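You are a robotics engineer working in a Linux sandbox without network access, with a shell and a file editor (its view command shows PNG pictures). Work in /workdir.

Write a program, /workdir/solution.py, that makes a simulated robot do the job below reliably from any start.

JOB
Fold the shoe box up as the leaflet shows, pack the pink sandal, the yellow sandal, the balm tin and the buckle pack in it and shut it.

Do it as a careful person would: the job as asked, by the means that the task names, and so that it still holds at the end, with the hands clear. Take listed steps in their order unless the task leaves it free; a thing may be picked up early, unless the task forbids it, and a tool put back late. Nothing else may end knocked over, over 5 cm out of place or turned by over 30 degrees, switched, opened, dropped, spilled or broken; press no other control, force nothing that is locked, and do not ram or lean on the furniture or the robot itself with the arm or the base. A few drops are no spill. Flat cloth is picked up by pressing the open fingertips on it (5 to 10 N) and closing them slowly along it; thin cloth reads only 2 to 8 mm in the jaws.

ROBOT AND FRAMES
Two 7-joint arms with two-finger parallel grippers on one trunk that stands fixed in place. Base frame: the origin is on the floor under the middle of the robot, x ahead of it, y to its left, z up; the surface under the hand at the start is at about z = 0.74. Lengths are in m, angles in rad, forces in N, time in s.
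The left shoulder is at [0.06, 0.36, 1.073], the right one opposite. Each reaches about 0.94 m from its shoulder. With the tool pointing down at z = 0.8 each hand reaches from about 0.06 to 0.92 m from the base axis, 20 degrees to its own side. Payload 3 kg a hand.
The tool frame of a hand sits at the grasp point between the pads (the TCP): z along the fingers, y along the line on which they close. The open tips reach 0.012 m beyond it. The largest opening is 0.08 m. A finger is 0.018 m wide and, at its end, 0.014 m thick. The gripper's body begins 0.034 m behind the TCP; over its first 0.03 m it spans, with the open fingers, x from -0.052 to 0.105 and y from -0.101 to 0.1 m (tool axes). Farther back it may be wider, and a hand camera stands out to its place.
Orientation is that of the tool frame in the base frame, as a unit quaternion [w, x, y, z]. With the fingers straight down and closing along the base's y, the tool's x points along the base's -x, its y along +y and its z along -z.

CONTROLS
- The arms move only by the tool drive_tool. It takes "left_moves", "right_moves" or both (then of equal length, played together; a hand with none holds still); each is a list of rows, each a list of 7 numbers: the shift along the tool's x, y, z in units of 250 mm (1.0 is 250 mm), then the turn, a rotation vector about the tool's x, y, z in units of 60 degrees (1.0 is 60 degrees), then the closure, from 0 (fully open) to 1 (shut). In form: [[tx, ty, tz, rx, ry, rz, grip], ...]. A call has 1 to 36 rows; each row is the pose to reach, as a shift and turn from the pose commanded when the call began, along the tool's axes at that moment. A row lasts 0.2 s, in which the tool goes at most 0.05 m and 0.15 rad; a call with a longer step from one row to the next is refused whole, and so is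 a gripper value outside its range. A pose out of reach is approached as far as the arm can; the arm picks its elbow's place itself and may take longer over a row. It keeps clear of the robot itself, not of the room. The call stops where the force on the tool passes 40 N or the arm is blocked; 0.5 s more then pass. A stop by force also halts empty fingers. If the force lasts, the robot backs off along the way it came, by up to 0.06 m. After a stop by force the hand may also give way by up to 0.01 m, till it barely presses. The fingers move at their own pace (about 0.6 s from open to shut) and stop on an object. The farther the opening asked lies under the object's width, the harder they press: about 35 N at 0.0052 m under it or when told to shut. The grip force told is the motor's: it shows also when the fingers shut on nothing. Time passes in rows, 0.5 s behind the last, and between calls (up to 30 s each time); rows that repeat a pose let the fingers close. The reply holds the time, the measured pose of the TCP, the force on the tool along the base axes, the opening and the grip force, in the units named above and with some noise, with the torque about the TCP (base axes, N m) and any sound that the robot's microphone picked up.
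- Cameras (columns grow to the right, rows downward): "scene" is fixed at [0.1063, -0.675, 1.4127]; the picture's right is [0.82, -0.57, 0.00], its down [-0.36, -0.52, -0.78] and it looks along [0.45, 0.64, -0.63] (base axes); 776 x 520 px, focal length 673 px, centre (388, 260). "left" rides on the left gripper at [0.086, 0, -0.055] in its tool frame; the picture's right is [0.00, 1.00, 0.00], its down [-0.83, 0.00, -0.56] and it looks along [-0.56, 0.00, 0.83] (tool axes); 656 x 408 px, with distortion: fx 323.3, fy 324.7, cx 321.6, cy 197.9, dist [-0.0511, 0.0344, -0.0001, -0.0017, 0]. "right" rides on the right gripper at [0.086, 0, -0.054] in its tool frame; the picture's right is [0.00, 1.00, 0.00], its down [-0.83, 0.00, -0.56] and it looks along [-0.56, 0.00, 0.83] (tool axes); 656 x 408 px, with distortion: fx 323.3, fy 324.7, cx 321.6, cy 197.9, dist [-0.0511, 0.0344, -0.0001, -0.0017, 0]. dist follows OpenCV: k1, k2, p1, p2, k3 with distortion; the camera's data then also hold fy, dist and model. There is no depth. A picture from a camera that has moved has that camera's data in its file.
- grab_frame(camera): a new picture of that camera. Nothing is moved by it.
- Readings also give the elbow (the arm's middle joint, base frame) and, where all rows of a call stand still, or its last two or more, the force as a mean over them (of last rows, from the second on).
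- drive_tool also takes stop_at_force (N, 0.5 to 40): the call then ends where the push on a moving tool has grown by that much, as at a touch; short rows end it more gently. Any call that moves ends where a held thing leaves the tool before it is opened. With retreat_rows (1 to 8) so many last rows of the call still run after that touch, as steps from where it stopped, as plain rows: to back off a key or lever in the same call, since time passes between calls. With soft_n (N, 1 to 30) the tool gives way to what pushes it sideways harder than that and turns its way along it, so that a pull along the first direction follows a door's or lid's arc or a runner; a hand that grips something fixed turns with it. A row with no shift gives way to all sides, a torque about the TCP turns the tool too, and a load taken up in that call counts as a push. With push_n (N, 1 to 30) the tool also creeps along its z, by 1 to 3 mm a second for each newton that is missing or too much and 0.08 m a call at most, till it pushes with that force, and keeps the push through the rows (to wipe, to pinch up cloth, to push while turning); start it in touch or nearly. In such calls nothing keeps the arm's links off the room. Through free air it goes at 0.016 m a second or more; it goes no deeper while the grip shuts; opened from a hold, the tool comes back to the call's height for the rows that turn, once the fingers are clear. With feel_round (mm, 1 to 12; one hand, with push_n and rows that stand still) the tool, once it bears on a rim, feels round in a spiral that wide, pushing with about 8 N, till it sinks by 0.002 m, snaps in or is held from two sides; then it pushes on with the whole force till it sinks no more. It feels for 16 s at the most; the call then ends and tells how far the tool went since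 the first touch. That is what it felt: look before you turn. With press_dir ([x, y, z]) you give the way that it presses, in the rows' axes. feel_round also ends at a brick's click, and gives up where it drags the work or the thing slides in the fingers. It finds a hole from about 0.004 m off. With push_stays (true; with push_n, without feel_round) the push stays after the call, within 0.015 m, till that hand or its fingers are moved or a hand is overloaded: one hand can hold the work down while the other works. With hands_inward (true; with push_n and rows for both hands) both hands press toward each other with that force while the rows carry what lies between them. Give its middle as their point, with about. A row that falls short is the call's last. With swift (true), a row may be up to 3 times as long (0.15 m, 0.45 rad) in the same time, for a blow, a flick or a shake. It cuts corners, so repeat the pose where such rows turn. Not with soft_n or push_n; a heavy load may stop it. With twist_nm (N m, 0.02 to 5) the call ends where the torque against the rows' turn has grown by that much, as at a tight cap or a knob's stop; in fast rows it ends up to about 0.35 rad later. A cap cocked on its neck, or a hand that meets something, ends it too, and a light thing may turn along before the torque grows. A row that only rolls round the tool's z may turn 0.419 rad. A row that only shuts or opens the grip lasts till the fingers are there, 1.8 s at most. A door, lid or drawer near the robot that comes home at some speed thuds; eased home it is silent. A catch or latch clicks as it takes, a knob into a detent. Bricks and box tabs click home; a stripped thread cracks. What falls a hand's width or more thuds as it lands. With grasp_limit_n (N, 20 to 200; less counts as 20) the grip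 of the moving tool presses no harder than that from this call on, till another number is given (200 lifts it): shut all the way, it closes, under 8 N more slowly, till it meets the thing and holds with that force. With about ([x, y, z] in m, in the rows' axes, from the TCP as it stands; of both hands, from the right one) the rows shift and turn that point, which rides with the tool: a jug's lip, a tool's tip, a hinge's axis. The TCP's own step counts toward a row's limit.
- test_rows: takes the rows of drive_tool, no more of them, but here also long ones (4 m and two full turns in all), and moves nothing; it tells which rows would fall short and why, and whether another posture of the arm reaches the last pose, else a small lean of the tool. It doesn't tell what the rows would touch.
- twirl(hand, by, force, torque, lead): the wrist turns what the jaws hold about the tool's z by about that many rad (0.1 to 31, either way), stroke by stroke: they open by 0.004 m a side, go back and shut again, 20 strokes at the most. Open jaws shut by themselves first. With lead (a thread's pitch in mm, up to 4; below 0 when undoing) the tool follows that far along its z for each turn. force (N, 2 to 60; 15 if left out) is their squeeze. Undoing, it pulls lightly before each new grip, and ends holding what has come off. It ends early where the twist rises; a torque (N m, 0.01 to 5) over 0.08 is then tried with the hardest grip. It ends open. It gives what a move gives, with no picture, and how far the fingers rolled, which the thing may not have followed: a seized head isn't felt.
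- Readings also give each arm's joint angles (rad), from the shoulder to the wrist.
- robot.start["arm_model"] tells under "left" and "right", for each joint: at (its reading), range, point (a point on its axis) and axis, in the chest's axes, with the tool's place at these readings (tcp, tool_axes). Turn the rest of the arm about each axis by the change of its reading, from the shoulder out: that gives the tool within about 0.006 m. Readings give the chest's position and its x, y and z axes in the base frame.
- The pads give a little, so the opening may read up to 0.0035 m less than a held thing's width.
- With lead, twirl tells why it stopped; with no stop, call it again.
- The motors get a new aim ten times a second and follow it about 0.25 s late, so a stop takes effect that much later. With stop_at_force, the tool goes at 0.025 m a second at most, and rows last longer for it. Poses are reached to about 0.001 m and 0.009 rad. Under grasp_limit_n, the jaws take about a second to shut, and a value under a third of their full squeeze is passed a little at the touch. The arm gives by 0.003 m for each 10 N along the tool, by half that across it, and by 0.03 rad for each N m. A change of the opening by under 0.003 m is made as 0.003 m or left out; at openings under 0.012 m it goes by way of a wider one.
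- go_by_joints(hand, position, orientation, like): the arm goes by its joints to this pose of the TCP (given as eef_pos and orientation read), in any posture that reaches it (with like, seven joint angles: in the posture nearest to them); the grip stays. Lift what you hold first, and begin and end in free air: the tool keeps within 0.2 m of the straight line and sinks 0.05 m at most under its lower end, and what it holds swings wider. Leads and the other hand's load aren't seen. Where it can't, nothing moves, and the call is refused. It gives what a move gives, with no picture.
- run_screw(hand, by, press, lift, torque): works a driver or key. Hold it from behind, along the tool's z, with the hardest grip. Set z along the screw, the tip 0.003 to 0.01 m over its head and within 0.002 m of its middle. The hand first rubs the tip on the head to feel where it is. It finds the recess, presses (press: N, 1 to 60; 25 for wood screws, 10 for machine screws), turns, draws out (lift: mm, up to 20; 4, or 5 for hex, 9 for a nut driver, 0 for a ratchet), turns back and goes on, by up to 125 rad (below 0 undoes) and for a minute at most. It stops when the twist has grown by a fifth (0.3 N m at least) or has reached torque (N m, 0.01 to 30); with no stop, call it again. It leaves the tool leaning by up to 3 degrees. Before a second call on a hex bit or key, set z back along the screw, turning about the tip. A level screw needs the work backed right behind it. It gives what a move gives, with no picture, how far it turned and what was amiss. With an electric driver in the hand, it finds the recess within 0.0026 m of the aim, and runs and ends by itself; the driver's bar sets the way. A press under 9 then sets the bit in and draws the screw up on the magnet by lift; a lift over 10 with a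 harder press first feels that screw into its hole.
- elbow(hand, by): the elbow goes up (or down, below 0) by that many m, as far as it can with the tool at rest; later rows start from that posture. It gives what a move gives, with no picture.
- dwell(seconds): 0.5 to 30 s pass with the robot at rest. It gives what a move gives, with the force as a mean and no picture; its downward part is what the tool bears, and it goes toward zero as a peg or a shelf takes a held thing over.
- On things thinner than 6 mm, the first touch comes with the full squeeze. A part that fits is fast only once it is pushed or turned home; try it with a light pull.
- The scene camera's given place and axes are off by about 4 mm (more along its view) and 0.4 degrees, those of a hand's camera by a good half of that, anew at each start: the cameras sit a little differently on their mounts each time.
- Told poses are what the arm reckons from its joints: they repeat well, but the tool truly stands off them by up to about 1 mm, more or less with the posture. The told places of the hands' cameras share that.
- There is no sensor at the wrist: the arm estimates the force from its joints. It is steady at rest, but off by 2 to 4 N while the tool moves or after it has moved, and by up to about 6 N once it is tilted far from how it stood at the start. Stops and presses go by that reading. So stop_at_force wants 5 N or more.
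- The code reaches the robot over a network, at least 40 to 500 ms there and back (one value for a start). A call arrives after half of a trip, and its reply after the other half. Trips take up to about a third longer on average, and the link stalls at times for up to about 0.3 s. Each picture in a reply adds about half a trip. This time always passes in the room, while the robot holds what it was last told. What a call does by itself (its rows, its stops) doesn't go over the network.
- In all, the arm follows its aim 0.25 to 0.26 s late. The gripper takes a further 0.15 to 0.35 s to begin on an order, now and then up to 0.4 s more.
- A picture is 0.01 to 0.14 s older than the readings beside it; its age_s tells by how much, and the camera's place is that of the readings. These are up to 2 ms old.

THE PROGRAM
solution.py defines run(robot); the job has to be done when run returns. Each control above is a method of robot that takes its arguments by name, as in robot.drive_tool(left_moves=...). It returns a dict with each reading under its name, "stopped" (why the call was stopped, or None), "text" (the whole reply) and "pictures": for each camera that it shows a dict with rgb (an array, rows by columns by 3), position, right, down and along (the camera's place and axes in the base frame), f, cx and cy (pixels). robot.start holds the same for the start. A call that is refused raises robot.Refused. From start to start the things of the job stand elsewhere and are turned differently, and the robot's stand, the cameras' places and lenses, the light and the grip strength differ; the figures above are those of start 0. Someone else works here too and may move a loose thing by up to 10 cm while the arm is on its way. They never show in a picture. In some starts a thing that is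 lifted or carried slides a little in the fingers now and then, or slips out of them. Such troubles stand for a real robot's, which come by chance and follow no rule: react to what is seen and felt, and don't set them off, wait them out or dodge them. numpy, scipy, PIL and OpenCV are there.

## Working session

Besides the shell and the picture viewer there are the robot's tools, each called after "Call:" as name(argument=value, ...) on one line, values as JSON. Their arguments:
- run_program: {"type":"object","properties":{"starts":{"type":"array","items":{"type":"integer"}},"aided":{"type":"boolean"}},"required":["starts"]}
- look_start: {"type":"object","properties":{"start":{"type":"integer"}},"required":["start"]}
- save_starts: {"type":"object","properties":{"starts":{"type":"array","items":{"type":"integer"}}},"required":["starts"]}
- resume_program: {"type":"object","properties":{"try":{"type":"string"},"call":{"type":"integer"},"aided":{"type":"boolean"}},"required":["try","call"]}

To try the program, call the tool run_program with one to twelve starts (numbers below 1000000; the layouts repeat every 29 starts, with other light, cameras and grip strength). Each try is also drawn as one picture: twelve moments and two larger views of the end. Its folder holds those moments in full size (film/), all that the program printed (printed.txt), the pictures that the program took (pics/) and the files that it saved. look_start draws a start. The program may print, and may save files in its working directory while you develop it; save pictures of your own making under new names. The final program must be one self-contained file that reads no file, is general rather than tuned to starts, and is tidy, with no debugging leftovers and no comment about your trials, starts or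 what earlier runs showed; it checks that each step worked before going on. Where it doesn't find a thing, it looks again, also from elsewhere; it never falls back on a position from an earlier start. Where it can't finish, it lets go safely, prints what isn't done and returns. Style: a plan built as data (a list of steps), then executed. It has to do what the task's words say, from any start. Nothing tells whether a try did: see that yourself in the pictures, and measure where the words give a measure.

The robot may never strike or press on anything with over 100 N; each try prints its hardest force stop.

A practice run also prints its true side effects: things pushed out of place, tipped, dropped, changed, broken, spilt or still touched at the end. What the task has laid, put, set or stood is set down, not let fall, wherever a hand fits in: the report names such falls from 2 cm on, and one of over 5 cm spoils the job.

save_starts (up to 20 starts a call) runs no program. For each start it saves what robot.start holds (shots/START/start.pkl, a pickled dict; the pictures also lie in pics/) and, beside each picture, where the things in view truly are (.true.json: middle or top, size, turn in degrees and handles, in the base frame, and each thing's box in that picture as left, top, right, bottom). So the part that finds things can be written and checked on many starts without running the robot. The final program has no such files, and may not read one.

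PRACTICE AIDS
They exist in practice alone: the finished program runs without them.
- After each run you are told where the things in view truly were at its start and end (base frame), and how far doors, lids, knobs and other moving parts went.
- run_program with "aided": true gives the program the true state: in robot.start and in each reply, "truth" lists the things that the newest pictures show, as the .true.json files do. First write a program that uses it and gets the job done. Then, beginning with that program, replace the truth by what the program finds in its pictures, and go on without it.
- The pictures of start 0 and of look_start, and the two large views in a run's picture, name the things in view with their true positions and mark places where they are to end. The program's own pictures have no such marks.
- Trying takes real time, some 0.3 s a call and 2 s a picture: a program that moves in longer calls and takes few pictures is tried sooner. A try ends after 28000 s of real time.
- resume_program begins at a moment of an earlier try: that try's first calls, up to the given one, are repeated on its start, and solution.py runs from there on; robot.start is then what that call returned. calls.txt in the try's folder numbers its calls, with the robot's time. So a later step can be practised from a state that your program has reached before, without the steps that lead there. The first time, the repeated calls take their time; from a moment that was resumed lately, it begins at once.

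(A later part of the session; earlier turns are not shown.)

```bash
cd /workdir && wc -l src/* && cat src/i_pack.py
```

```text
   94 src/a_head.py
  110 src/b_view.py
  235 src/c_box.py
  176 src/d_things.py
  211 src/e_arms.py
  196 src/f_job.py
  403 src/g_fold.py
  169 src/h_lid.py
  236 src/i_pack.py
   59 src/j_plan.py
   79 src/z_dev.py
 1968 total


# ---------------------------------------------------------------------------------------------------- moving the things

GRIP_HEIGHT = 20.0
FINGERS = [rectangle(-11, 11, 17, 60), rectangle(-11, 11, -60, -17)]
BOX_INSIDE = rectangle(-104, 104, -79, 72)
WALLS = [rectangle(-108, 108, 72, 83), rectangle(-108, -104, -80, 80), rectangle(104, 108, -80, 80)]
PARKING_Y = 190     # from here on to the left, the raised lid is well away
# For packing, a sandal is held so that its toe comes to the front, and the pack by its narrow side.
PACKING_TWISTS = {'pink sandal': [180], 'yellow sandal': [180], 'balm tin': range(0, 360, 15), 'buckle pack': [0, 180]}


def hand_for(pose):
    """The left hand, which does the packing, takes all that it reaches with ease."""
    at_ease = pose[1] > -170 and np.linalg.norm(pose[:2] - SHOULDER['left']) < REACH
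    return 'left' if at_ease or pose[1] > 0 else 'right'


def in_box(job, pose):
    return bool(job.locked) and overlap(placed(pose, rectangle(-1, 1, -1, 1)), [placed(job.box.pose, BOX_INSIDE)])


def grip_pose(x, y, yaw, gap):
    return Pose(vec(x, y, GRIP_HEIGHT), rz(yaw) @ DOWN, gap)


def footprints_beside(job, name):
    return [SHAPES[other].footprint(pose) for other, pose in job.things.items() if other != name]


def headroom(job):
    """A chart of how far the hand's body would be from the leaflet and from a raised lid."""
    lid = ROOM.paint([polygon for polygon in job.box.polygons() if polygon[:, 2].max() > 58])
    return np.minimum(job.table.room, ROOM.distance(lid) - ROOM.distance(~lid))


def room_for_hand(job, room, name, hand, x, y, yaw):
    """The least room that the hand has round it when it grips at (x, y) with this yaw; below zero if it can't."""
    if abs(wrap(yaw - WRIST_MIDDLE[hand])) > 125:
        return -100
    obstacles = footprints_beside(job, name) + [placed(job.box.pose, wall) for wall in WALLS if job.locked]
    crowded = any(overlap(placed((x, y, yaw), finger), obstacles) for finger in FINGERS)
    return ROOM.read(room, placed((x, y, yaw), HAND_OUTLINE)).min().clip(max=30) - 35 * crowded


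def grip_merit(job, room, name, hand, twist):
    """How good it is to take a thing with the hand turned back from it by this twist; in the box the jaws close along u."""
    x, y, yaw = job.things[name]
    if in_box(job, (x, y, yaw)):
        return -abs(wrap(yaw - twist - job.box.pose[2] + 90))
    return (room_for_hand(job, room, name, hand, x, y, yaw - twist) + 20 * (twist in PACKING_TWISTS[name])
            - 0.05 * abs(wrap(yaw - twist - WRIST_MIDDLE[hand] / 2)))


def make_way(job, hand, pose):
    """Takes the other hand aside if it is near the place that this hand is going to."""
    other, = set(HANDS) - {hand}
    if np.linalg.norm(job.arms.aim[other].place[:2] - pose[:2]) < 400:
        job.arms.travel({other: Pose(vec(500, 1.25 * SHOULDER[other][1], 300), DOWN)}, 300)


def locate(job, name):
    """Looks at a thing from close above; if it is not where it was, looks all over the table.  Returns the hand for it."""
    for search in (False, True, True):
        if search and job.find_things(job.survey_views(), [name]):
            continue
        pose = job.things[name]
        hand = hand_for(pose)
        make_way(job, hand, pose)
        job.arms.raise_elbow(hand)
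        over = Pose(vec(min(pose[0], job.table.leaflet_x - 20), pose[1], 200), DOWN)
        job.arms.travel({hand: within_reach(hand, over)}, job.safe_height())
        pose = spot(name, [job.view(hand)], Chart.around(pose, 190, 2), leniency=0.15 if in_box(job, pose) else 0.1 * search)
        if pose is not None:
            job.things[name] = pose
            return hand
    raise Trouble(f'the {name} is not found')


def pick(job, name, hand):
    """Takes hold of a thing that has just been located; returns the twist: its yaw less the hand's."""
    shape, arms, room = SHAPES[name], job.arms, headroom(job)
    spacing = {'balm tin': 15, 'buckle pack': 90}.get(name, 180)
    for _ in range(4):
        x, y, yaw = job.things[name]
        twist = max(range(0, 360, spacing), key=lambda twist: grip_merit(job, room, name, hand, twist))
        arms.travel({hand: grip_pose(x, y, yaw - twist, WIDE).at_height(120)})
        pose = spot(name, [job.view(hand)], Chart.around((x, y), 190, 2), leniency=0.1 + 0.1 * in_box(job, (x, y, yaw)))
        check(pose is not None, f'the {name} is no longer under the hand')
        job.things[name] = pose = vec(*pose[:2], yaw + wrap(pose[2] - yaw, 2 * spacing) * (spacing > 15))
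        if np.hypot(*(pose[:2] - (x, y))) < 12 and abs(pose[2] - yaw) < 15:
            break
    width = shape.size[twist % 180 == 0]
    opening = min(WIDE, width + (7 if in_box(job, pose) else 20))
    grip = grip_pose(*placed(pose, (0, -2 if spacing == 180 else 0)), pose[2] - twist, opening)
    arms.drive({hand: [grip.shifted(z=60), grip.shifted(z=45 if job.locked else 35)]}, step=20)
    arms.attempt({hand: [grip]}, step=4, stop_at_force=8)
    check(arms.aim[hand].place[2] < GRIP_HEIGHT + 3, f'a finger has met something beside the {name}')
    check(width - 20 < arms.jaws(hand, 0, grasp_limit_n=shape.squeeze) < width + 4, f'the {name} is not in the jaws')
    job.carried = name, hand, arms.aim[hand]
    return twist


def set_down(job, name, hand, goal):
    """Carries the thing level to over the goal, lowers it till it stands and lets go."""
    arms = job.arms

    def carry(path, **options):
        failure = arms.attempt({hand: path}, **options)
        if 'left the tool' in (failure or '') or arms.measured(hand).gap < 12:
            job.carried = None
            raise Trouble(f'the {name} has slipped out of the jaws')
        return failure

    failure = carry(job.carrying_way(goal), step=25)
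    check(not failure, failure)
    carry([arms.aim[hand].at_height(goal.place[2] - 1.5)], step=4, stop_at_force=7)
    check(arms.aim[hand].place[2] < goal.place[2] + 12, f'the {name} has met something on its way down')
    job.carried = None
    arms.jaws(hand, max(arms.measured(hand).gap, SHAPES[name].size[1]) + 5.5)
    arms.drive({hand: [arms.aim[hand].at_height(110)]}, grasp_limit_n=FULL_GRIP)
    arms.settle([hand])


def swept_zone(job):
    """The parts of the table that the box and the hands pass over in sliding and folding."""
    outline = cv2.convexHull(np.float32(np.vstack([panel.outline for panel in PANELS.values()]) * 1.04))[:, 0]
    way = slide_path(job.box.pose, job.work_pose)
    return work_zone(job.work_pose) + [placed(pose, polygon) for pose in way for polygon in (outline, rectangle(-40, 40, -395, 255))]


def meeting_place(job, twist):
    """A pose on the blank, beside its floor, where the right hand can leave a thing for the left."""
    places = placed(job.box.pose, [(u, v) for u in (-70, 0) for v in (-135, 135)])
    return vec(*min(places, key=lambda place: np.linalg.norm(place - (500, 0))), twist or 90)


def parking_place(job, name, twist):
    """The nearest pose of a thing that is out of the way and leaves room for the left hand, now and when it comes back."""
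    shape, pose, room = SHAPES[name], job.things[name], headroom(job)
    for_fingers = [placed(job.things[other], finger) for other in job.things.keys() - {name} if 'sandal' in other for finger in FINGERS]
    free = np.minimum.reduce([job.table.inland - 22, ROOM.distance(ROOM.paint(swept_zone(job) + for_fingers)) - 15,
                              ROOM.distance(ROOM.paint(footprints_beside(job, name))) - 20])
    rim = np.vstack([np.linspace(a, b, 5) for a, b in zip(shape.footprint(ORIGIN), np.roll(shape.footprint(ORIGIN), 1, 0))])
    places = [(x, y) for x in range(260, 830, 10) for y in range(PARKING_Y + 10, 560, 10)
              if 260 < np.linalg.norm((x, y) - SHOULDER['left']) < REACH - 20 and ROOM.read(free, vec((x, y))) > 8
              and (x < job.table.leaflet_x - 20 or ROOM.read(room, vec((x, y))) > 125)]
    goals = sorted((vec(*place, yaw + twist) for place in places for yaw in range(-135, 46, 15)),
                   key=lambda goal: np.hypot(*(goal - pose)[:2]) + 0.3 * abs(wrap(goal[2] - pose[2])))
    spares = [ROOM.read(free, placed(goal, rim)).min() for goal in goals]

    def can_grip(goal, twist):
        return room_for_hand(job, room, name, 'left', *goal[:2], goal[2] - twist) > 10

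    for wanted in (24, 12, 0, -8):
        for goal, spare in zip(goals, spares):
            if spare > wanted and can_grip(goal, twist) and any(can_grip(goal, later) for later in PACKING_TWISTS[name]):
                return goal
    raise Trouble(f'there is no free place for the {name}')


def set_aside(job, name, hand, twist):
    """The right hand passes the thing in its jaws on to the left; the left hand parks it."""
    goal = parking_place(job, name, twist) if hand == 'left' else meeting_place(job, twist)
    make_way(job, hand, goal)
    set_down(job, name, hand, grip_pose(*goal[:2], goal[2] - twist, 0))
    job.things[name] = goal


def is_parked(job, name):
    return job.things[name][1] > PARKING_Y - 30 and not overlap(SHAPES[name].footprint(job.things[name]), swept_zone(job))


def clear_the_way(job):
    """Gathers the things in front of the blank, out of the way of the folding; none then has to pass over the raised lid."""
    for name in SHAPES:
        if not is_parked(job, name):
            hand = locate(job, name)
            for _ in range(3):
                if not is_parked(job, name):
                    set_aside(job, name, hand, pick(job, name, hand))
                    hand = locate(job, name)
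            check(is_parked(job, name), f'the {name} is still in the way')


def take_for_packing(job, name):
    """Picks a thing up as it has to be held for packing; if the hand can't get at it so, lays it better first."""
    for _ in range(3):
        check(locate(job, name) == 'left', f"the {name} is out of the left hand's reach")
        twist = pick(job, name, 'left')
        if twist in PACKING_TWISTS[name]:
            return
        set_aside(job, name, 'left', twist)
    raise Trouble(f'the {name} cannot be taken the right way round')


def lies_at(job, name, u, v):
    """Looks into the box: does the thing lie along it at (u, v)?  The demands get looser from attempt to attempt."""
    job.travel(right=job.lookout('right'))
    job.travel(left=Pose(vec(-25, 0, job.safe_height()), DOWN))
    pose = spot(name, [job.view('left')], Chart.around(job.box.pose, 190, 2), leniency=0.2)
    if pose is None or not in_box(job, pose):
        return False
    job.things[name] = pose
    askew = wrap(pose[2] - job.box.pose[2] - 90, 180) * (SHAPES[name].turns > 1)
    errors = np.abs([*(seen_from(job.box.pose, pose[:2]) - (u, v)), askew])
    return all(errors < vec(9, 6, 8) + 4 * job.attempts[name])


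def pack(job, name, u, v):
    """Puts a thing in the box at (u, v), from the table or from wherever a slip has left it."""
    job.attempts[name] += 1
    if job.attempts[name] == 1 or not lies_at(job, name, u, v):
        job.look_from_lookout('left')
        take_for_packing(job, name)
        set_down(job, name, 'left', Pose(vec(u, v, GRIP_HEIGHT + 2 * HALF_CARD), ACROSS['left'], 0).within(job.box.pose))
        check(lies_at(job, name, u, v), f'the {name} is not seen at its place in the box')
    PEEK(job, 'left', 'over ' + name, ())
    del job.things[name]


def part_sandals(job):
    """Opens the jaws between the sandals to make room for the small things; in two goes, as the box may slide along."""
    between = Pose(vec(0, -5, TIP + 6), ACROSS['left'], 0)
    for width in (40, 52):
        job.look_from_lookout('left')
        job.travel(left=between.at_height(100))
        job.go('left', [between.shifted(z=20), between], step=20)
        for _ in range(3):
            gaps = np.arange(job.arms.measured('left').gap + 4, width, 4)
            if not job.attempt('left', [between.opened(gap) for gap in (*gaps, *[width] * 4)]):
                break
        check(job.arms.measured('left').gap > width - 3, 'the sandals do not give way')
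        job.go('left', [between.opened(25)] * 3 + [between.opened(25).at_height(110)])
        PEEK(job, 'left', 'parted', ())
```

```bash
cd /workdir && cat src/d_things.py && cat src/a_head.py
```

```text
# ---------------------------------------------------------------------------------------------------- the things

@dataclass
class Shape:
    """What a thing is like, in its own frame: x along it (toward a sandal's toe), z up.  Its pose is (x, y, yaw, roll)."""
    size: tuple         # length, width, height
    squeeze: float      # N with which it may be gripped
    level: float        # the height at which most of its colour lies
    turns: int          # how many headings a search has to try
    enough: float       # the likeness from which on a find is believed
    patches: dict       # for each of its colours polygons in space, each with its strength in that colour
    rolls: tuple = (0,)  # how far it may lie rolled about its length, after a fall

    def footprint(self, pose):
        return placed(pose, rectangle(-0.5, 0.5, -0.5, 0.5) * self.size[:2])


def ribbon(points, across, strength=1.0):
    return [(vec(a, b, b + across, a + across), strength) for a, b in zip(points, points[1:])]


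def sandal_shape(colour):
    half_turn = np.linspace(0, 180, 8)
    middle_strap = [vec(-7, -3 + 17.5 * cos(a), 8 + 25 * sin(a)) for a in half_turn]
    toe_strap = [vec(22, -1 + 21 * cos(a), 8 + 19 * sin(a)) for a in half_turn]
    patches = ribbon(middle_strap, 15 * X) + ribbon(toe_strap, 18 * X)
    for radius in (15, 17.5):
        heel = [vec(-43 - radius * sin(a), -3 + radius * cos(a), 28) for a in half_turn]
        patches += ribbon([heel[0] + 20 * X, *heel, heel[-1] + 20 * X], 11 * Z)
    for y in (13, -19):
        patches += ribbon([vec(-35, y, 8), vec(-35, y, 28)], 12 * X)
    sole = [(-61, -3), (-55, 9), (-42, 15), (-8, 14), (24, 22), (42, 20), (55, 11), (61, -1),
            (55, -13), (42, -21), (22, -24), (-8, -21), (-42, -21), (-55, -15), (-61, -3)]
    rim = ribbon([vec(x, y, 4) for x, y in sole], 4 * Z, 0.5)
    underside = [(np.c_[sole, [0] * len(sole)], 0)]
    return Shape((122, 48, 39), 35, 25, 24, 0.7, {colour: rim + patches + underside}, rolls=(0, 100, -100))


def tin_shape():
    rim, label = (vec(*[(radius * cos(a), radius * sin(a), 21) for a in range(0, 360, 15)]) for radius in (24, 20.5))
    return Shape((48, 48, 21), 20, 21, 1, 0.58, {'white': [(rim, 1.0), (label, 0.3)], 'cream': [(rim, -0.7), (label, 0.8)]})


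def pack_shape():
    faces = [(rectangle(-25.5, 25.5, -16.5, 16.5), 1.0), (rectangle(-14.5, -3.5, 0, 12), 0.2), (rectangle(3.5, 14.5, 0, 12), 0.2)]
    patches = [(np.c_[corners, [22] * 4], strength) for corners, strength in faces]
    return Shape((52, 34, 22), 20, 22, 24, 0.7, {'white': patches})


SHAPES = {'pink sandal': sandal_shape('pink'), 'yellow sandal': sandal_shape('yellow'),
          'balm tin': tin_shape(), 'buckle pack': pack_shape()}
RIVALS = {'balm tin': SHAPES['buckle pack'], 'buckle pack': SHAPES['balm tin']}


def drawn(shape, colour, pose, chart, view=None):
    """One colour of the shape on a chart at its level, as the view would show it or as seen from straight above.

    A patch of no strength hides the others if it faces the viewer."""
    image, middle = np.zeros(chart.shape, np.float32), shape.size[2] / 2 * Z
    corners = placed(pose, (np.vstack([polygon for polygon, _ in shape.patches[colour]]) - middle) @ rx(pose[3]).T + middle)
    cells = np.round(chart.cells(view.shadow(corners, shape.level) if view else corners) * 16).astype(np.int32)
    for polygon, strength in shape.patches[colour]:
        outline, cells = np.split(cells, [len(polygon)])
        if strength or cv2.contourArea(outline, oriented=True) > 0:
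            cv2.fillConvexPoly(image, outline, strength, shift=4)
    return cv2.GaussianBlur(image, (0, 0), 1.5 / chart.cell)


def seen(shape, colour, chart, view):
    return cv2.GaussianBlur(view.charted(view.colours[colour], chart, shape.level), (0, 0), 0.9 / chart.cell)


def match(shape, view, pose):
    """Refines a thing's pose in a view; also gives the likeness, at most 1."""
    chart = Chart.around(pose, shape.size[0] * 0.5 + 35, 0.8)
    plain = 'white' in shape.patches
    window = chart.paint([shape.footprint(pose)], 9 if plain else 30)
    layers = {colour: seen(shape, colour, chart, view)[window] for colour in shape.patches}

    def likeness(colour, values):
        a, b = (layer - layer.mean() for layer in (layers[colour], drawn(shape, colour, values, chart, view)[window]))
        return (a @ b) / np.sqrt((a @ a + 0.002 * a.size) * (b @ b) + 1e-9)

    pose, lowest = descend(lambda values: -np.mean([likeness(colour, values) for colour in layers]),
                           pose, (3, 3, 6 * (shape.turns > 1), 0), 4)
    distance = chart.distance(chart.paint([shape.footprint(pose)]))
    standing_free = view.charted(view.table | view.teal, chart, shape.level)[(distance > 8) & (distance < 22)].mean()
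    return pose, -lowest * min(1, standing_free + (0.2 if plain else 0.35))


def candidates(shape, view, chart, count, roll=0):
    """The likeliest poses of a shape within the chart, each with its likeness."""
    patch = Chart.around((0, 0), shape.size[0] * 0.55 + 6, chart.cell)
    area = patch.shape[0] * patch.shape[1]
    yaws = np.arange(shape.turns) * 360 / shape.turns
    scores = [0] * shape.turns
    for colour in shape.patches:
        layer = seen(shape, colour, chart, view)
        mean, square = (cv2.matchTemplate(image, np.ones(patch.shape, np.float32), cv2.TM_CCORR) for image in (layer, layer ** 2))
        spread = np.sqrt(np.maximum(square - mean ** 2 / area, 0) + 0.002 * area)
        for k, yaw in enumerate(yaws):
            template = drawn(shape, colour, (0, 0, yaw, roll), patch)
            template -= template.mean()
            scores[k] += cv2.matchTemplate(layer, template / np.linalg.norm(template), cv2.TM_CCORR) / spread
    guesses = []
    for _ in range(count):
        k, row, column = np.unravel_index(np.argmax(scores), np.shape(scores))
        guesses.append((*(chart.corner + ((column, row) + patch.cells((0, 0))) * chart.cell), yaws[k], roll))
        cv2.circle(scores[k], (int(column), int(row)), int(30 / chart.cell), -1, -1)
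    return [match(shape, view, pose) for pose in guesses]


def spot(name, views, chart, leniency=0):
    """The pose of a thing within the chart, or None; what looks more like its rival does not count."""
    shape, rival = SHAPES[name], RIVALS.get(name)
    found = [(pose, likeness * (0.9 if roll else 1), view)
             for view in views for roll in shape.rolls for pose, likeness in candidates(shape, view, chart, 4, roll)]
    for pose, likeness, view in sorted(found, key=lambda candidate: -candidate[1]):
        if likeness > shape.enough - leniency:
            if not rival or likeness / shape.enough > candidates(rival, view, Chart.around(pose, 50, 2), 1)[0][1] / rival.enough:
                return pose
    return None


# ---------------------------------------------------------------------------------------------------- the table

ROOM = Chart(100, 1000, -700, 700, 2)
REACH = 770
SHOULDER = {'left': vec(60, 360), 'right': vec(60, -360)}
KEEP_CLEAR = [rectangle(-182, 182, -285, 165), rectangle(-115, 115, -338, 200), rectangle(-40, 40, -450, 290)]
NEEDS_TABLE = vec((-170, 52), (-158, -248))
NEEDS_ROOM = vec((160, 150), (205, 90), (205, 40), (205, -10), (205, -60), (205, -110), (192, -215), (192, -280))


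class Table:
    """The table top as a survey shows it: its near edge, what stands on it for good, and where it is bare."""

    def __init__(self, views, covered):
        x, y = np.moveaxis(ROOM.points, 2, 0)
        seen = np.max([view.charted(view.table, ROOM) for view in views], axis=0) > 0.5
        seen = cv2.morphologyEx(seen.astype(np.uint8), cv2.MORPH_CLOSE, np.ones((2, 2), np.uint8))
        seen = cv2.morphologyEx(seen, cv2.MORPH_OPEN, np.ones((5, 5), np.uint8)) > 0
        self.edge = np.percentile(x[0, seen[np.abs(y[:, 0]) < 450].argmax(1)], 30)
        ground = (seen | ROOM.paint(covered, 6)) & (x >= self.edge)
        fixed = (~ground & (x > self.edge + 10) & (y < 460)).astype(np.uint8)
        fixed = cv2.morphologyEx(fixed, cv2.MORPH_OPEN, np.ones((11, 11), np.uint8)) > 0
        self.room = ROOM.distance(fixed) - ROOM.distance(~fixed)
        self.inland = ROOM.distance(fixed | (x < self.edge) | (~ground & (y >= 460)))
        self.leaflet_x = x[fixed & (x > self.edge + 250) & (np.abs(y) < 300)].min()

    def margin(self, pose):
        """The room to spare for the hands, between the table's edge and the leaflet, with the blank at this pose."""
        return min(placed(pose, NEEDS_TABLE)[:, 0].min() - self.edge, ROOM.read(self.room, placed(pose, NEEDS_ROOM)).min())

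    def work_pose(self, obstacles, cramped_y):
        """The best pose of the blank for folding it, sparing the obstacles (polygons) where that costs little.

        On a table close to the robot the blank belongs at cramped_y, away from the shoulder of the folding arm."""
        def merit(pose):
            in_the_way = sum(overlap(polygon, work_zone(pose)) for polygon in obstacles)
            return (min(self.margin(pose), 12) - 2 * in_the_way - 0.25 * abs(pose[2]) - 0.02 * abs(pose[0] - 500)
                    - 0.2 * abs(pose[1] - np.interp(pose[0], [375, 420], [cramped_y, 80])))

        return vec(*max(((x, y, yaw) for x in np.arange(self.edge + 160, self.edge + 290, 4)
                         for y in range(48, 113, 8) for yaw in range(-8, 9, 2)), key=merit))


def work_zone(pose):
    return [placed(pose, polygon) for polygon in KEEP_CLEAR]


def overlap(polygon, others):
    """Whether a convex polygon meets any of the other convex polygons."""
    return any(cv2.intersectConvexConvex(np.float32(polygon), np.float32(other))[0] > 0 for other in others)
"""Folds the shoe box from its flat blank, packs four things in it and shuts it.

Lengths are in mm and angles in degrees.  The room frame is the robot's base frame with its origin raised to the
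table top.  The box frame has its origin under the middle of the box's floor, u pointing away from the robot and
v toward the front wall, which lies to the robot's left.
"""
from contextlib import suppress
from dataclasses import dataclass, replace

import cv2
import numpy as np
from scipy.optimize import least_squares
from scipy.spatial.transform import Rotation

TABLE_HEIGHT = 740.0
HANDS = ('left', 'right')


class Trouble(Exception):
    """A step did not work."""


def check(condition, complaint):
    if not condition:
        raise Trouble(complaint)


def vec(*values):
    return np.array(values, float)


def sin(degrees):
    return np.sin(np.radians(degrees))


def cos(degrees):
    return np.cos(np.radians(degrees))


def wrap(degrees, period=360):
    return (degrees + period / 2) % period - period / 2


def turn_about(axis, degrees):
    return cv2.Rodrigues(np.asarray(axis, float) * np.radians(degrees))[0]


X, Y, Z = np.eye(3)


def rx(degrees):
    return turn_about(X, degrees)


def ry(degrees):
    return turn_about(Y, degrees)


def rz(degrees):
    return turn_about(Z, degrees)


def placed(pose, points):
    """Takes points (2D or 3D) from the frame that stands at pose = (x, y, yaw) into the room."""
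    points = np.asarray(points, float)
    size = points.shape[-1]
    return points @ rz(pose[2])[:size, :size].T + vec(pose[0], pose[1], 0)[:size]


def seen_from(pose, points):
    """The inverse of placed."""
    points = np.asarray(points, float)
    size = points.shape[-1]
    return (points - vec(pose[0], pose[1], 0)[:size]) @ rz(pose[2])[:size, :size]


def rectangle(x0, x1, y0, y1):
    return vec((x0, y0), (x1, y0), (x1, y1), (x0, y1))


def descend(cost, start, steps, halvings):
    """Pattern search; returns the best values and their cost."""
    best, steps = np.array(start, float), np.array(steps, float)
    lowest = cost(best)
    for _ in range(halvings):
        improved = True
        while improved:
            improved = False
            for step in np.vstack([np.diag(steps)[steps > 0], -np.diag(steps)[steps > 0]]):
                value = cost(best + step)
                if value < lowest:
                    best, lowest, improved = best + step, value, True
        steps /= 2
    return best, lowest
```

```bash
cd /workdir && cat src/b_view.py && cat src/f_job.py && cat src/j_plan.py
```

```text
# ---------------------------------------------------------------------------------------------------- pictures

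class Chart:
    """A square grid laid over a part of the room's ground plan."""

    def __init__(self, x0, x1, y0, y1, cell):
        self.corner, self.cell = vec(x0, y0), cell
        self.points = np.dstack(np.meshgrid(np.arange(x0, x1, cell), np.arange(y0, y1, cell)))
        self.shape = self.points.shape[:2]

    @classmethod
    def around(cls, centre, radius, cell):
        return cls(centre[0] - radius, centre[0] + radius, centre[1] - radius, centre[1] + radius, cell)

    def cells(self, points):
        return ((np.asarray(points)[..., :2] - self.corner) / self.cell).astype(np.float32)

    def paint(self, polygons, margin=0):
        mask = np.zeros(self.shape, np.uint8)
        for polygon in polygons:
            cv2.fillPoly(mask, [np.round(self.cells(polygon) * 16).astype(np.int32)], 1, shift=4)
        return self.distance(mask) <= margin if margin else mask > 0

    def distance(self, mask):
        """How far each cell lies from the mask."""
        return cv2.distanceTransform((mask == 0).astype(np.uint8), cv2.DIST_L2, 5).clip(max=max(self.shape)) * self.cell

    def read(self, layer, points):
        return sample(layer, self.cells(points))


def sample(image, pixels):
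    """The image's values at an array of (column, row); zero outside it."""
    flat = pixels.reshape(-1, pixels.shape[-2], 2).astype(np.float32)
    values = cv2.remap(np.asarray(image, np.float32), flat, None, cv2.INTER_LINEAR)
    return values.reshape(pixels.shape[:-1] + image.shape[2:])


@dataclass
class Camera:
    """What has been learnt of a camera: its error on the mount (shift, turn) and the table's tint in it."""
    mount: np.ndarray
    tint: np.ndarray = None


def table_tint(tint, lit):
    """The tint of what borders on the blank, the only wide patch of teal in a picture."""
    teal = tint[..., 0] < -0.3
    blank = cv2.morphologyEx((teal & lit).astype(np.uint8), cv2.MORPH_OPEN, np.ones((45, 45), np.uint8))
    border = (cv2.dilate(blank, np.ones((81, 81), np.uint8)) > 0) & lit & ~teal
    check(border.any(), 'the blank is not in sight')
    return np.median(tint[border], axis=0)


class View:
    """One picture of a hand camera, with its colours told relative to the table's."""

    def __init__(self, camera, picture):
        self.camera = camera
        self.told_place = np.array(picture['position']) * 1000 - TABLE_HEIGHT * Z
        self.told_axes = np.array([picture['right'], picture['down'], picture['along']])
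        self.focus = vec(picture['f'], picture['fy'])
        self.centre = vec(picture['cx'], picture['cy'])
        self.distortion = picture['dist']
        rgb = cv2.GaussianBlur(picture['rgb'].astype(np.float32), (0, 0), 0.8)
        self.light = np.log(rgb.mean(2) + 4)
        tint = np.log((rgb[..., [0, 2]] + 4) / (rgb[..., [1]] + 4))
        if camera.tint is None:
            camera.tint = table_tint(tint, rgb[..., 1] > 35)
        self.green_over_red = rgb[..., 1] - rgb[..., 0] * 1.09 / np.exp(camera.tint[0])
        red, blue = np.moveaxis(tint - camera.tint, 2, 0)
        self.teal = red < -0.35
        self.table = (np.hypot(red, blue) < 0.09) & (blue < 0.06) & (rgb[..., 1] > 25)
        white = np.clip(blue / 0.16, -0.5, 1) * (red > -0.17) * (red < 0.2) * (rgb[..., 1] > 20)
        ground = (self.table | self.teal).astype(np.float32) + 1e-3
        ground_light = cv2.blur(self.light * ground, (151, 151)) / cv2.blur(ground, (151, 151))
        self.colours = {
            'pink': np.clip(np.minimum(red / 0.25, blue / 0.15), 0, 1),
            'yellow': np.clip((-blue - 0.2 - 1.5 * np.maximum(red, 0)) / 0.3, 0, 1),
            'white': white,
            'cream': (np.clip((self.light - ground_light) / 0.3, -0.3, 1) - white) * (np.abs(red) < 0.2) * (blue > -0.2),
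        }

    def frame(self):
        shift, turn = np.split(self.camera.mount, 2)
        return self.told_place + shift @ self.told_axes, turn_about(turn, 1) @ self.told_axes

    def project(self, points):
        """Pixels of points in the room; points that are out of sight go far off the picture."""
        place, axes = self.frame()
        local = (points - place) @ axes.T
        x, y = np.moveaxis(local[..., :2] / np.maximum(local[..., 2:], 1), -1, 0)
        k1, k2, p1, p2, k3 = self.distortion
        r2 = np.minimum(x * x + y * y, 2.5)
        radial = 1 + r2 * (k1 + r2 * (k2 + r2 * k3))
        bent = np.stack([x * radial + 2 * p1 * x * y + p2 * (r2 + 2 * x * x),
                         y * radial + 2 * p2 * x * y + p1 * (r2 + 2 * y * y)], -1)
        return np.where((r2 < 2.5)[..., None], bent * self.focus + self.centre, -1000)

    def charted(self, layer, chart, height=0):
        """A layer of the picture, laid out on the chart as if all it shows lay at this height."""
        return sample(layer, self.project(np.dstack([chart.points, np.full(chart.shape, height)])))

    def shadow(self, points, height=0):
        """The places at this height that lie in line with the points and the camera."""
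        place = self.frame()[0]
        stretch = (place[2] - height) / np.maximum(place[2] - points[..., 2:], 15)
        return place[:2] + (points[..., :2] - place[:2]) * stretch


# ---------------------------------------------------------------------------------------------------- the job's state

LOOKOUT = {'left': Pose(vec(0, 160, 150), ACROSS['left']), 'right': Pose(vec(0, -280, 150), ACROSS['right'])}
SURVEY_ROUNDS = [[(410, 260, 390, 25), (500, 300, 340, 0)], [(450, 150, 420, 15), (560, 380, 380, 10)],
                 [(380, 380, 340, 20), (660, 240, 350, 0)]]


@dataclass(frozen=True)
class Hold:
    """How one hand keeps the blank in place while the other folds: by pressing on it or by gripping its front wall."""
    hand: str
    pose: Pose
    grips: bool = False
    crowded: bool = False   # the folding arm, too, has to turn its elbow out of the way


ON_FLOOR = Hold('right', Pose(vec(0, -48, 18), rx(16) @ ACROSS['right'], 70))
BETWEEN_SIDES = Hold('right', Pose(vec(0, -62, 18), rx(20) @ DOWN, 0))
ON_LID = Hold('right', Pose(vec(0, -195, 18), rx(8) @ ACROSS['right'], 70))
ON_LID_ROOT = Hold('left', Pose(vec(0, -149, 18.4), rx(-20) @ ACROSS['left'], 70))
ON_INNER_WALL = Hold('left', Pose(vec(0, 167, 18), rx(-14) @ ACROSS['left'], 70))
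BY_FRONT_WALL = Hold('left', Pose(vec(0, 78, 30), DOWN, 40), grips=True)


class Job:
    """The robot and all that it knows of the scene."""

    def __init__(self, robot):
        self.robot, self.arms = robot, Arms(robot)
        self.cameras = self.box = self.table = self.work_pose = None
        self.things = {}        # the pose of each thing that lies on the table
        self.attempts = dict.fromkeys(SHAPES, 0)    # how often packing each thing has been begun
        self.locked = set()     # the creases that the tabs hold fast
        self.carried = None     # the thing in the jaws, the hand that holds it, and the pose in which it took it
        self.holding = None     # the hold last taken on the blank
        self.surveys = 0
        self.outcomes = [{}]    # what the creases worked on since the last look may have come to

    def view(self, hand):
        return View(self.cameras[hand], self.robot.grab_frame(camera=hand)['pictures'][hand])

    def angle(self, name):
        return self.box.angles[name]

    def safe_height(self):
        """The height at which the fingers pass over the whole box."""
        return max(110, self.box.top() + 40) if self.box else 300

    def carrying_way(self, goal):
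        """A level way round the leaflet to over the goal; the thing clears the walls even if it tips in the jaws."""
        name, hand, _ = self.carried
        start, end = (pose.at_height(58 + 0.6 * SHAPES[name].size[0]).opened(0) for pose in (self.arms.aim[hand], goal))
        turn = wrist_yaw(hand, end) - wrist_yaw(hand, start)
        near, far = sorted((start.place, end.place), key=lambda place: place[0])
        aside = (far - near) * (-0.5, 0.5, 0)
        ways = [[replace(start.toward(end, share).shifted(*detour * sin(180 * share) * aside), turn=rz(share * turn) @ start.turn)
                 for share in np.linspace(0, 1, 9)] for detour in (0, 0.4, 0.8, 1.2)]
        return max(ways, key=lambda way: min(25, *(ROOM.read(self.table.room, hand_rim(hand, pose)).min() for pose in way)))

    def attempt(self, hand, path, **options):
        return self.arms.attempt({hand: [pose.within(self.box.pose) for pose in path]}, **options)

    def go(self, hand, path, **options):
        """Drives a hand along poses given in the box frame."""
        self.arms.drive({hand: [pose.within(self.box.pose) for pose in path]}, **options)

    def work(self, hand, path, **options):
        """As go, for strokes against the holding hand; a jolt stops both hands, and both then take up their work again."""
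        if self.arms.force(self.holding.hand)[2] < 10:
            self.press()
        for _ in range(2):
            if not self.attempt(hand, path, **options):
                return
            self.press()
            reached = seen_from(self.box.pose, self.arms.aim[hand].place)
            path = path[np.argmin([np.linalg.norm(pose.place - reached) for pose in path]):]
        self.go(hand, path, **options)

    def go_both(self, left, right, tolerated=None, **options):
        paths = {hand: [pose.within(self.box.pose) for pose in path] for hand, path in zip(HANDS, (left, right))}
        failure = self.arms.attempt(paths, **options)
        check(failure in (None, tolerated), failure)

    def travel(self, **goals):
        height = self.safe_height()
        self.arms.travel({hand: goal.within(self.box.pose) for hand, goal in goals.items()}, height)

    def lookout(self, hand):
        pose = LOOKOUT[hand].at_height(max(LOOKOUT[hand].place[2], self.safe_height()))
        return replace(pose, place=seen_from(self.box.pose, within_reach(hand, pose.within(self.box.pose)).place))

    def survey_views(self):
        """Pictures of the whole table from high up, from other places at each call."""
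        views, places = [], SURVEY_ROUNDS[self.surveys % len(SURVEY_ROUNDS)]
        self.surveys += 1
        for x, y, z, lean in places:
            self.arms.travel({hand: Pose(vec(x, side * y, z), ry(lean) @ DOWN) for hand, side in zip(HANDS, (1, -1))}, 340)
            views += [self.view(hand) for hand in HANDS]
        return views

    def find_things(self, views, names):
        """Notes where the views show the named things, more readily after many surveys; returns the names of those not seen."""
        poses = {name: spot(name, views, ROOM, leniency=0.1 * (self.surveys > len(SURVEY_ROUNDS))) for name in names}
        self.things |= {name: pose for name, pose in poses.items() if pose is not None}
        return [name for name, pose in poses.items() if pose is None]

    def expect(self, *outcomes):
        """Each outcome gives likely angles of the creases about to be worked on; the next look decides among them."""
        self.outcomes = outcomes

    def look(self, hands):
        """Brings the box's pose and angles up to date."""
        views = [self.view(hand) for hand in hands]
        fits = [track_box(views, Box(self.box.pose, self.box.angles | outcome), list(outcome), self.locked, self.table.leaflet_x)
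                for outcome in self.outcomes]
        box, met, mismatch = min(fits, key=lambda fit: fit[2] - 1e-4 * len(fit[1]))
        check(len(met) > 40 and mismatch < 0.2, 'the box is not seen as it should be')
        self.box, self.outcomes = box, [{}]
        return views

    def look_from_lookout(self, hand):
        self.travel(**{hand: self.lookout(hand)})
        return self.look([hand])

    def hold(self, hold):
        """Sends the other hand to its lookout, looks, and takes hold of the blank."""
        worker, = set(HANDS) - {hold.hand}
        self.arms.spread_elbow(hold.hand)
        (self.arms.spread_elbow if hold.crowded else self.arms.raise_elbow)(worker)
        self.travel(**{worker: self.lookout(worker), hold.hand: hold.pose.at_height(self.safe_height())})
        self.look([worker])
        self.holding = hold
        if hold.grips:
            self.go(hold.hand, [hold.pose.shifted(z=50), hold.pose, hold.pose.opened(0)])
            check(5 < self.arms.measured(hold.hand).gap < 14, 'the front wall is not in the jaws')
        else:
            self.go(hold.hand, [hold.pose.shifted(z=z) for z in (72, 17, 4, 1, 0, -1, -2, -3, -4)])
            self.press()

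    def press(self):
        hand = self.holding.hand
        if not self.holding.grips:
            self.arms.drive({hand: [self.arms.aim[hand]] * 6}, push_n=22, push_stays=True)

    def let_go(self, hold):
        if hold.grips:
            self.go(hold.hand, [hold.pose.opened(30)] * 3)
        self.arms.lift([hold.hand], 110)

    def put_back(self):
        """Returns the carried thing to its place; if it hangs heel down in the jaws, drawing it toe first lays it flat."""
        arms, (name, hand, taken) = self.arms, self.carried
        way, self.carried = self.carrying_way(taken), None
        arms.attempt({hand: way}, step=25)
        arms.attempt({hand: [arms.aim[hand].at_height(taken.place[2] - 1.5)]}, step=4, stop_at_force=7)
        hanging = arms.aim[hand].place[2] - taken.place[2]
        if hanging > 12:
            toward_toe = rz(self.things[name][2]) @ X
            arms.attempt({hand: [arms.aim[hand].shifted(*hanging * (0.8 * toward_toe - Z))]}, step=4, stop_at_force=20)

    def withdraw(self):
        """Puts back what is carried, opens the jaws and takes both hands straight up and aside."""
        arms = self.arms
        if self.carried:
            self.put_back()
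        for hand in HANDS:
            gap = arms.measured(hand).gap
            if gap > 2 and arms.aim[hand].gap < gap - 2:
                arms.jaws(hand, min(WIDE, gap + 16), grasp_limit_n=FULL_GRIP)
        for hand in 2 * sorted(HANDS, key=lambda hand: -arms.aim[hand].place[2]):
            arms.lift([hand], self.safe_height())
        for hand in HANDS:
            arms.raise_elbow(hand)
        if self.box:
            self.travel(**{hand: self.lookout(hand) for hand in HANDS})


# ---------------------------------------------------------------------------------------------------- getting ready

def survey(job):
    """Finds the blank, the things and the free part of the table, and calibrates the hand cameras on the blank."""
    job.cameras = {hand: Camera(np.zeros(6)) for hand in HANDS}
    views = job.survey_views()
    job.box = find_blank(views)
    check(job.box, 'the blank is not in sight')
    job.arms.travel({hand: LOOKOUT[hand].at_height(190).within(job.box.pose) for hand in HANDS}, 190)
    close = [job.view(hand) for hand in HANDS]
    job.box, _ = fit_edges(views + close, job.box, cameras=list(job.cameras.values()))
    check(all(len(fit_edges([view], job.box)[1]) > 150 for view in close), 'the blank has moved between the pictures')
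    missing = [name for name in job.find_things(views, SHAPES) if name not in job.things]
    check(not missing, f'not found: {", ".join(missing)}')
    footprints = [SHAPES[name].footprint(pose) for name, pose in job.things.items()]
    job.table = Table(views, job.box.polygons() + footprints)
    job.work_pose = job.table.work_pose(footprints, cramped_y=52)


# ---------------------------------------------------------------------------------------------------- the plan

PLAN = [
    ('find the blank and the things', survey),
    ('gather the things out of the way', clear_the_way),
    ('square the blank up', square_up),
    ('prise up the near side', prise, 'near side'),
    ('prise up the far side', prise, 'far side'),
    ('stand the far side up', crease_side, 'far side'),
    ('stand the near side up', crease_side, 'near side'),
    ('fold the far front ear in', fold_ear, 'far front ear'),
    ('fold the near front ear in', fold_ear, 'near front ear'),
    ('fold the near back ear in', fold_ear, 'near back ear'),
    ('fold the far back ear in', fold_ear, 'far back ear'),
    ('stand the front wall up', raise_front),
    ('roll the inner wall in till its tabs click', close_front),
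    ('make room for the right arm', shift_for_wings),
    ('prise up the near wing', prise, 'near wing'),
    ('fold the near wing', crease_wing, 'near wing'),
    ('prise up the far wing', prise, 'far wing'),
    ('fold the far wing', crease_wing, 'far wing'),
    ('prise up the flap', prise, 'flap'),
    ('fold the flap', crease_flap),
    ('raise the back wall and the lid', raise_lid),
    ('press the front wall down', reseat_front),
    ('pack the pink sandal', pack, 'pink sandal', 48, -5),
    ('pack the yellow sandal', pack, 'yellow sandal', -48, -5),
    ('make room between the sandals', part_sandals),
    ('pack the balm tin', pack, 'balm tin', 0, -25),
    ('pack the buckle pack', pack, 'buckle pack', 0, 31),
    ('shut the lid', shut_lid),
]
TRIES = 6


def carry_out(job, title, action, *arguments):
    """Runs a step, again after each trouble; tells whether it worked in the end."""
    for _ in range(TRIES):
        try:
            action(job, *arguments)
            return True
        except (Trouble, ValueError, cv2.error) as trouble:
            print(f'{title}: {trouble}')
        try:
            job.withdraw()
        except Trouble as trouble:
            print(f'taking the hands away: {trouble}')
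    return False


def run(robot):
    job = Job(robot)
    for number, step in enumerate(PLAN):
        if not carry_out(job, *step):
            print('Not done: ' + '; '.join(title for title, *_ in PLAN[number:]))
            return
    print('The box is folded, packed and shut.')
```

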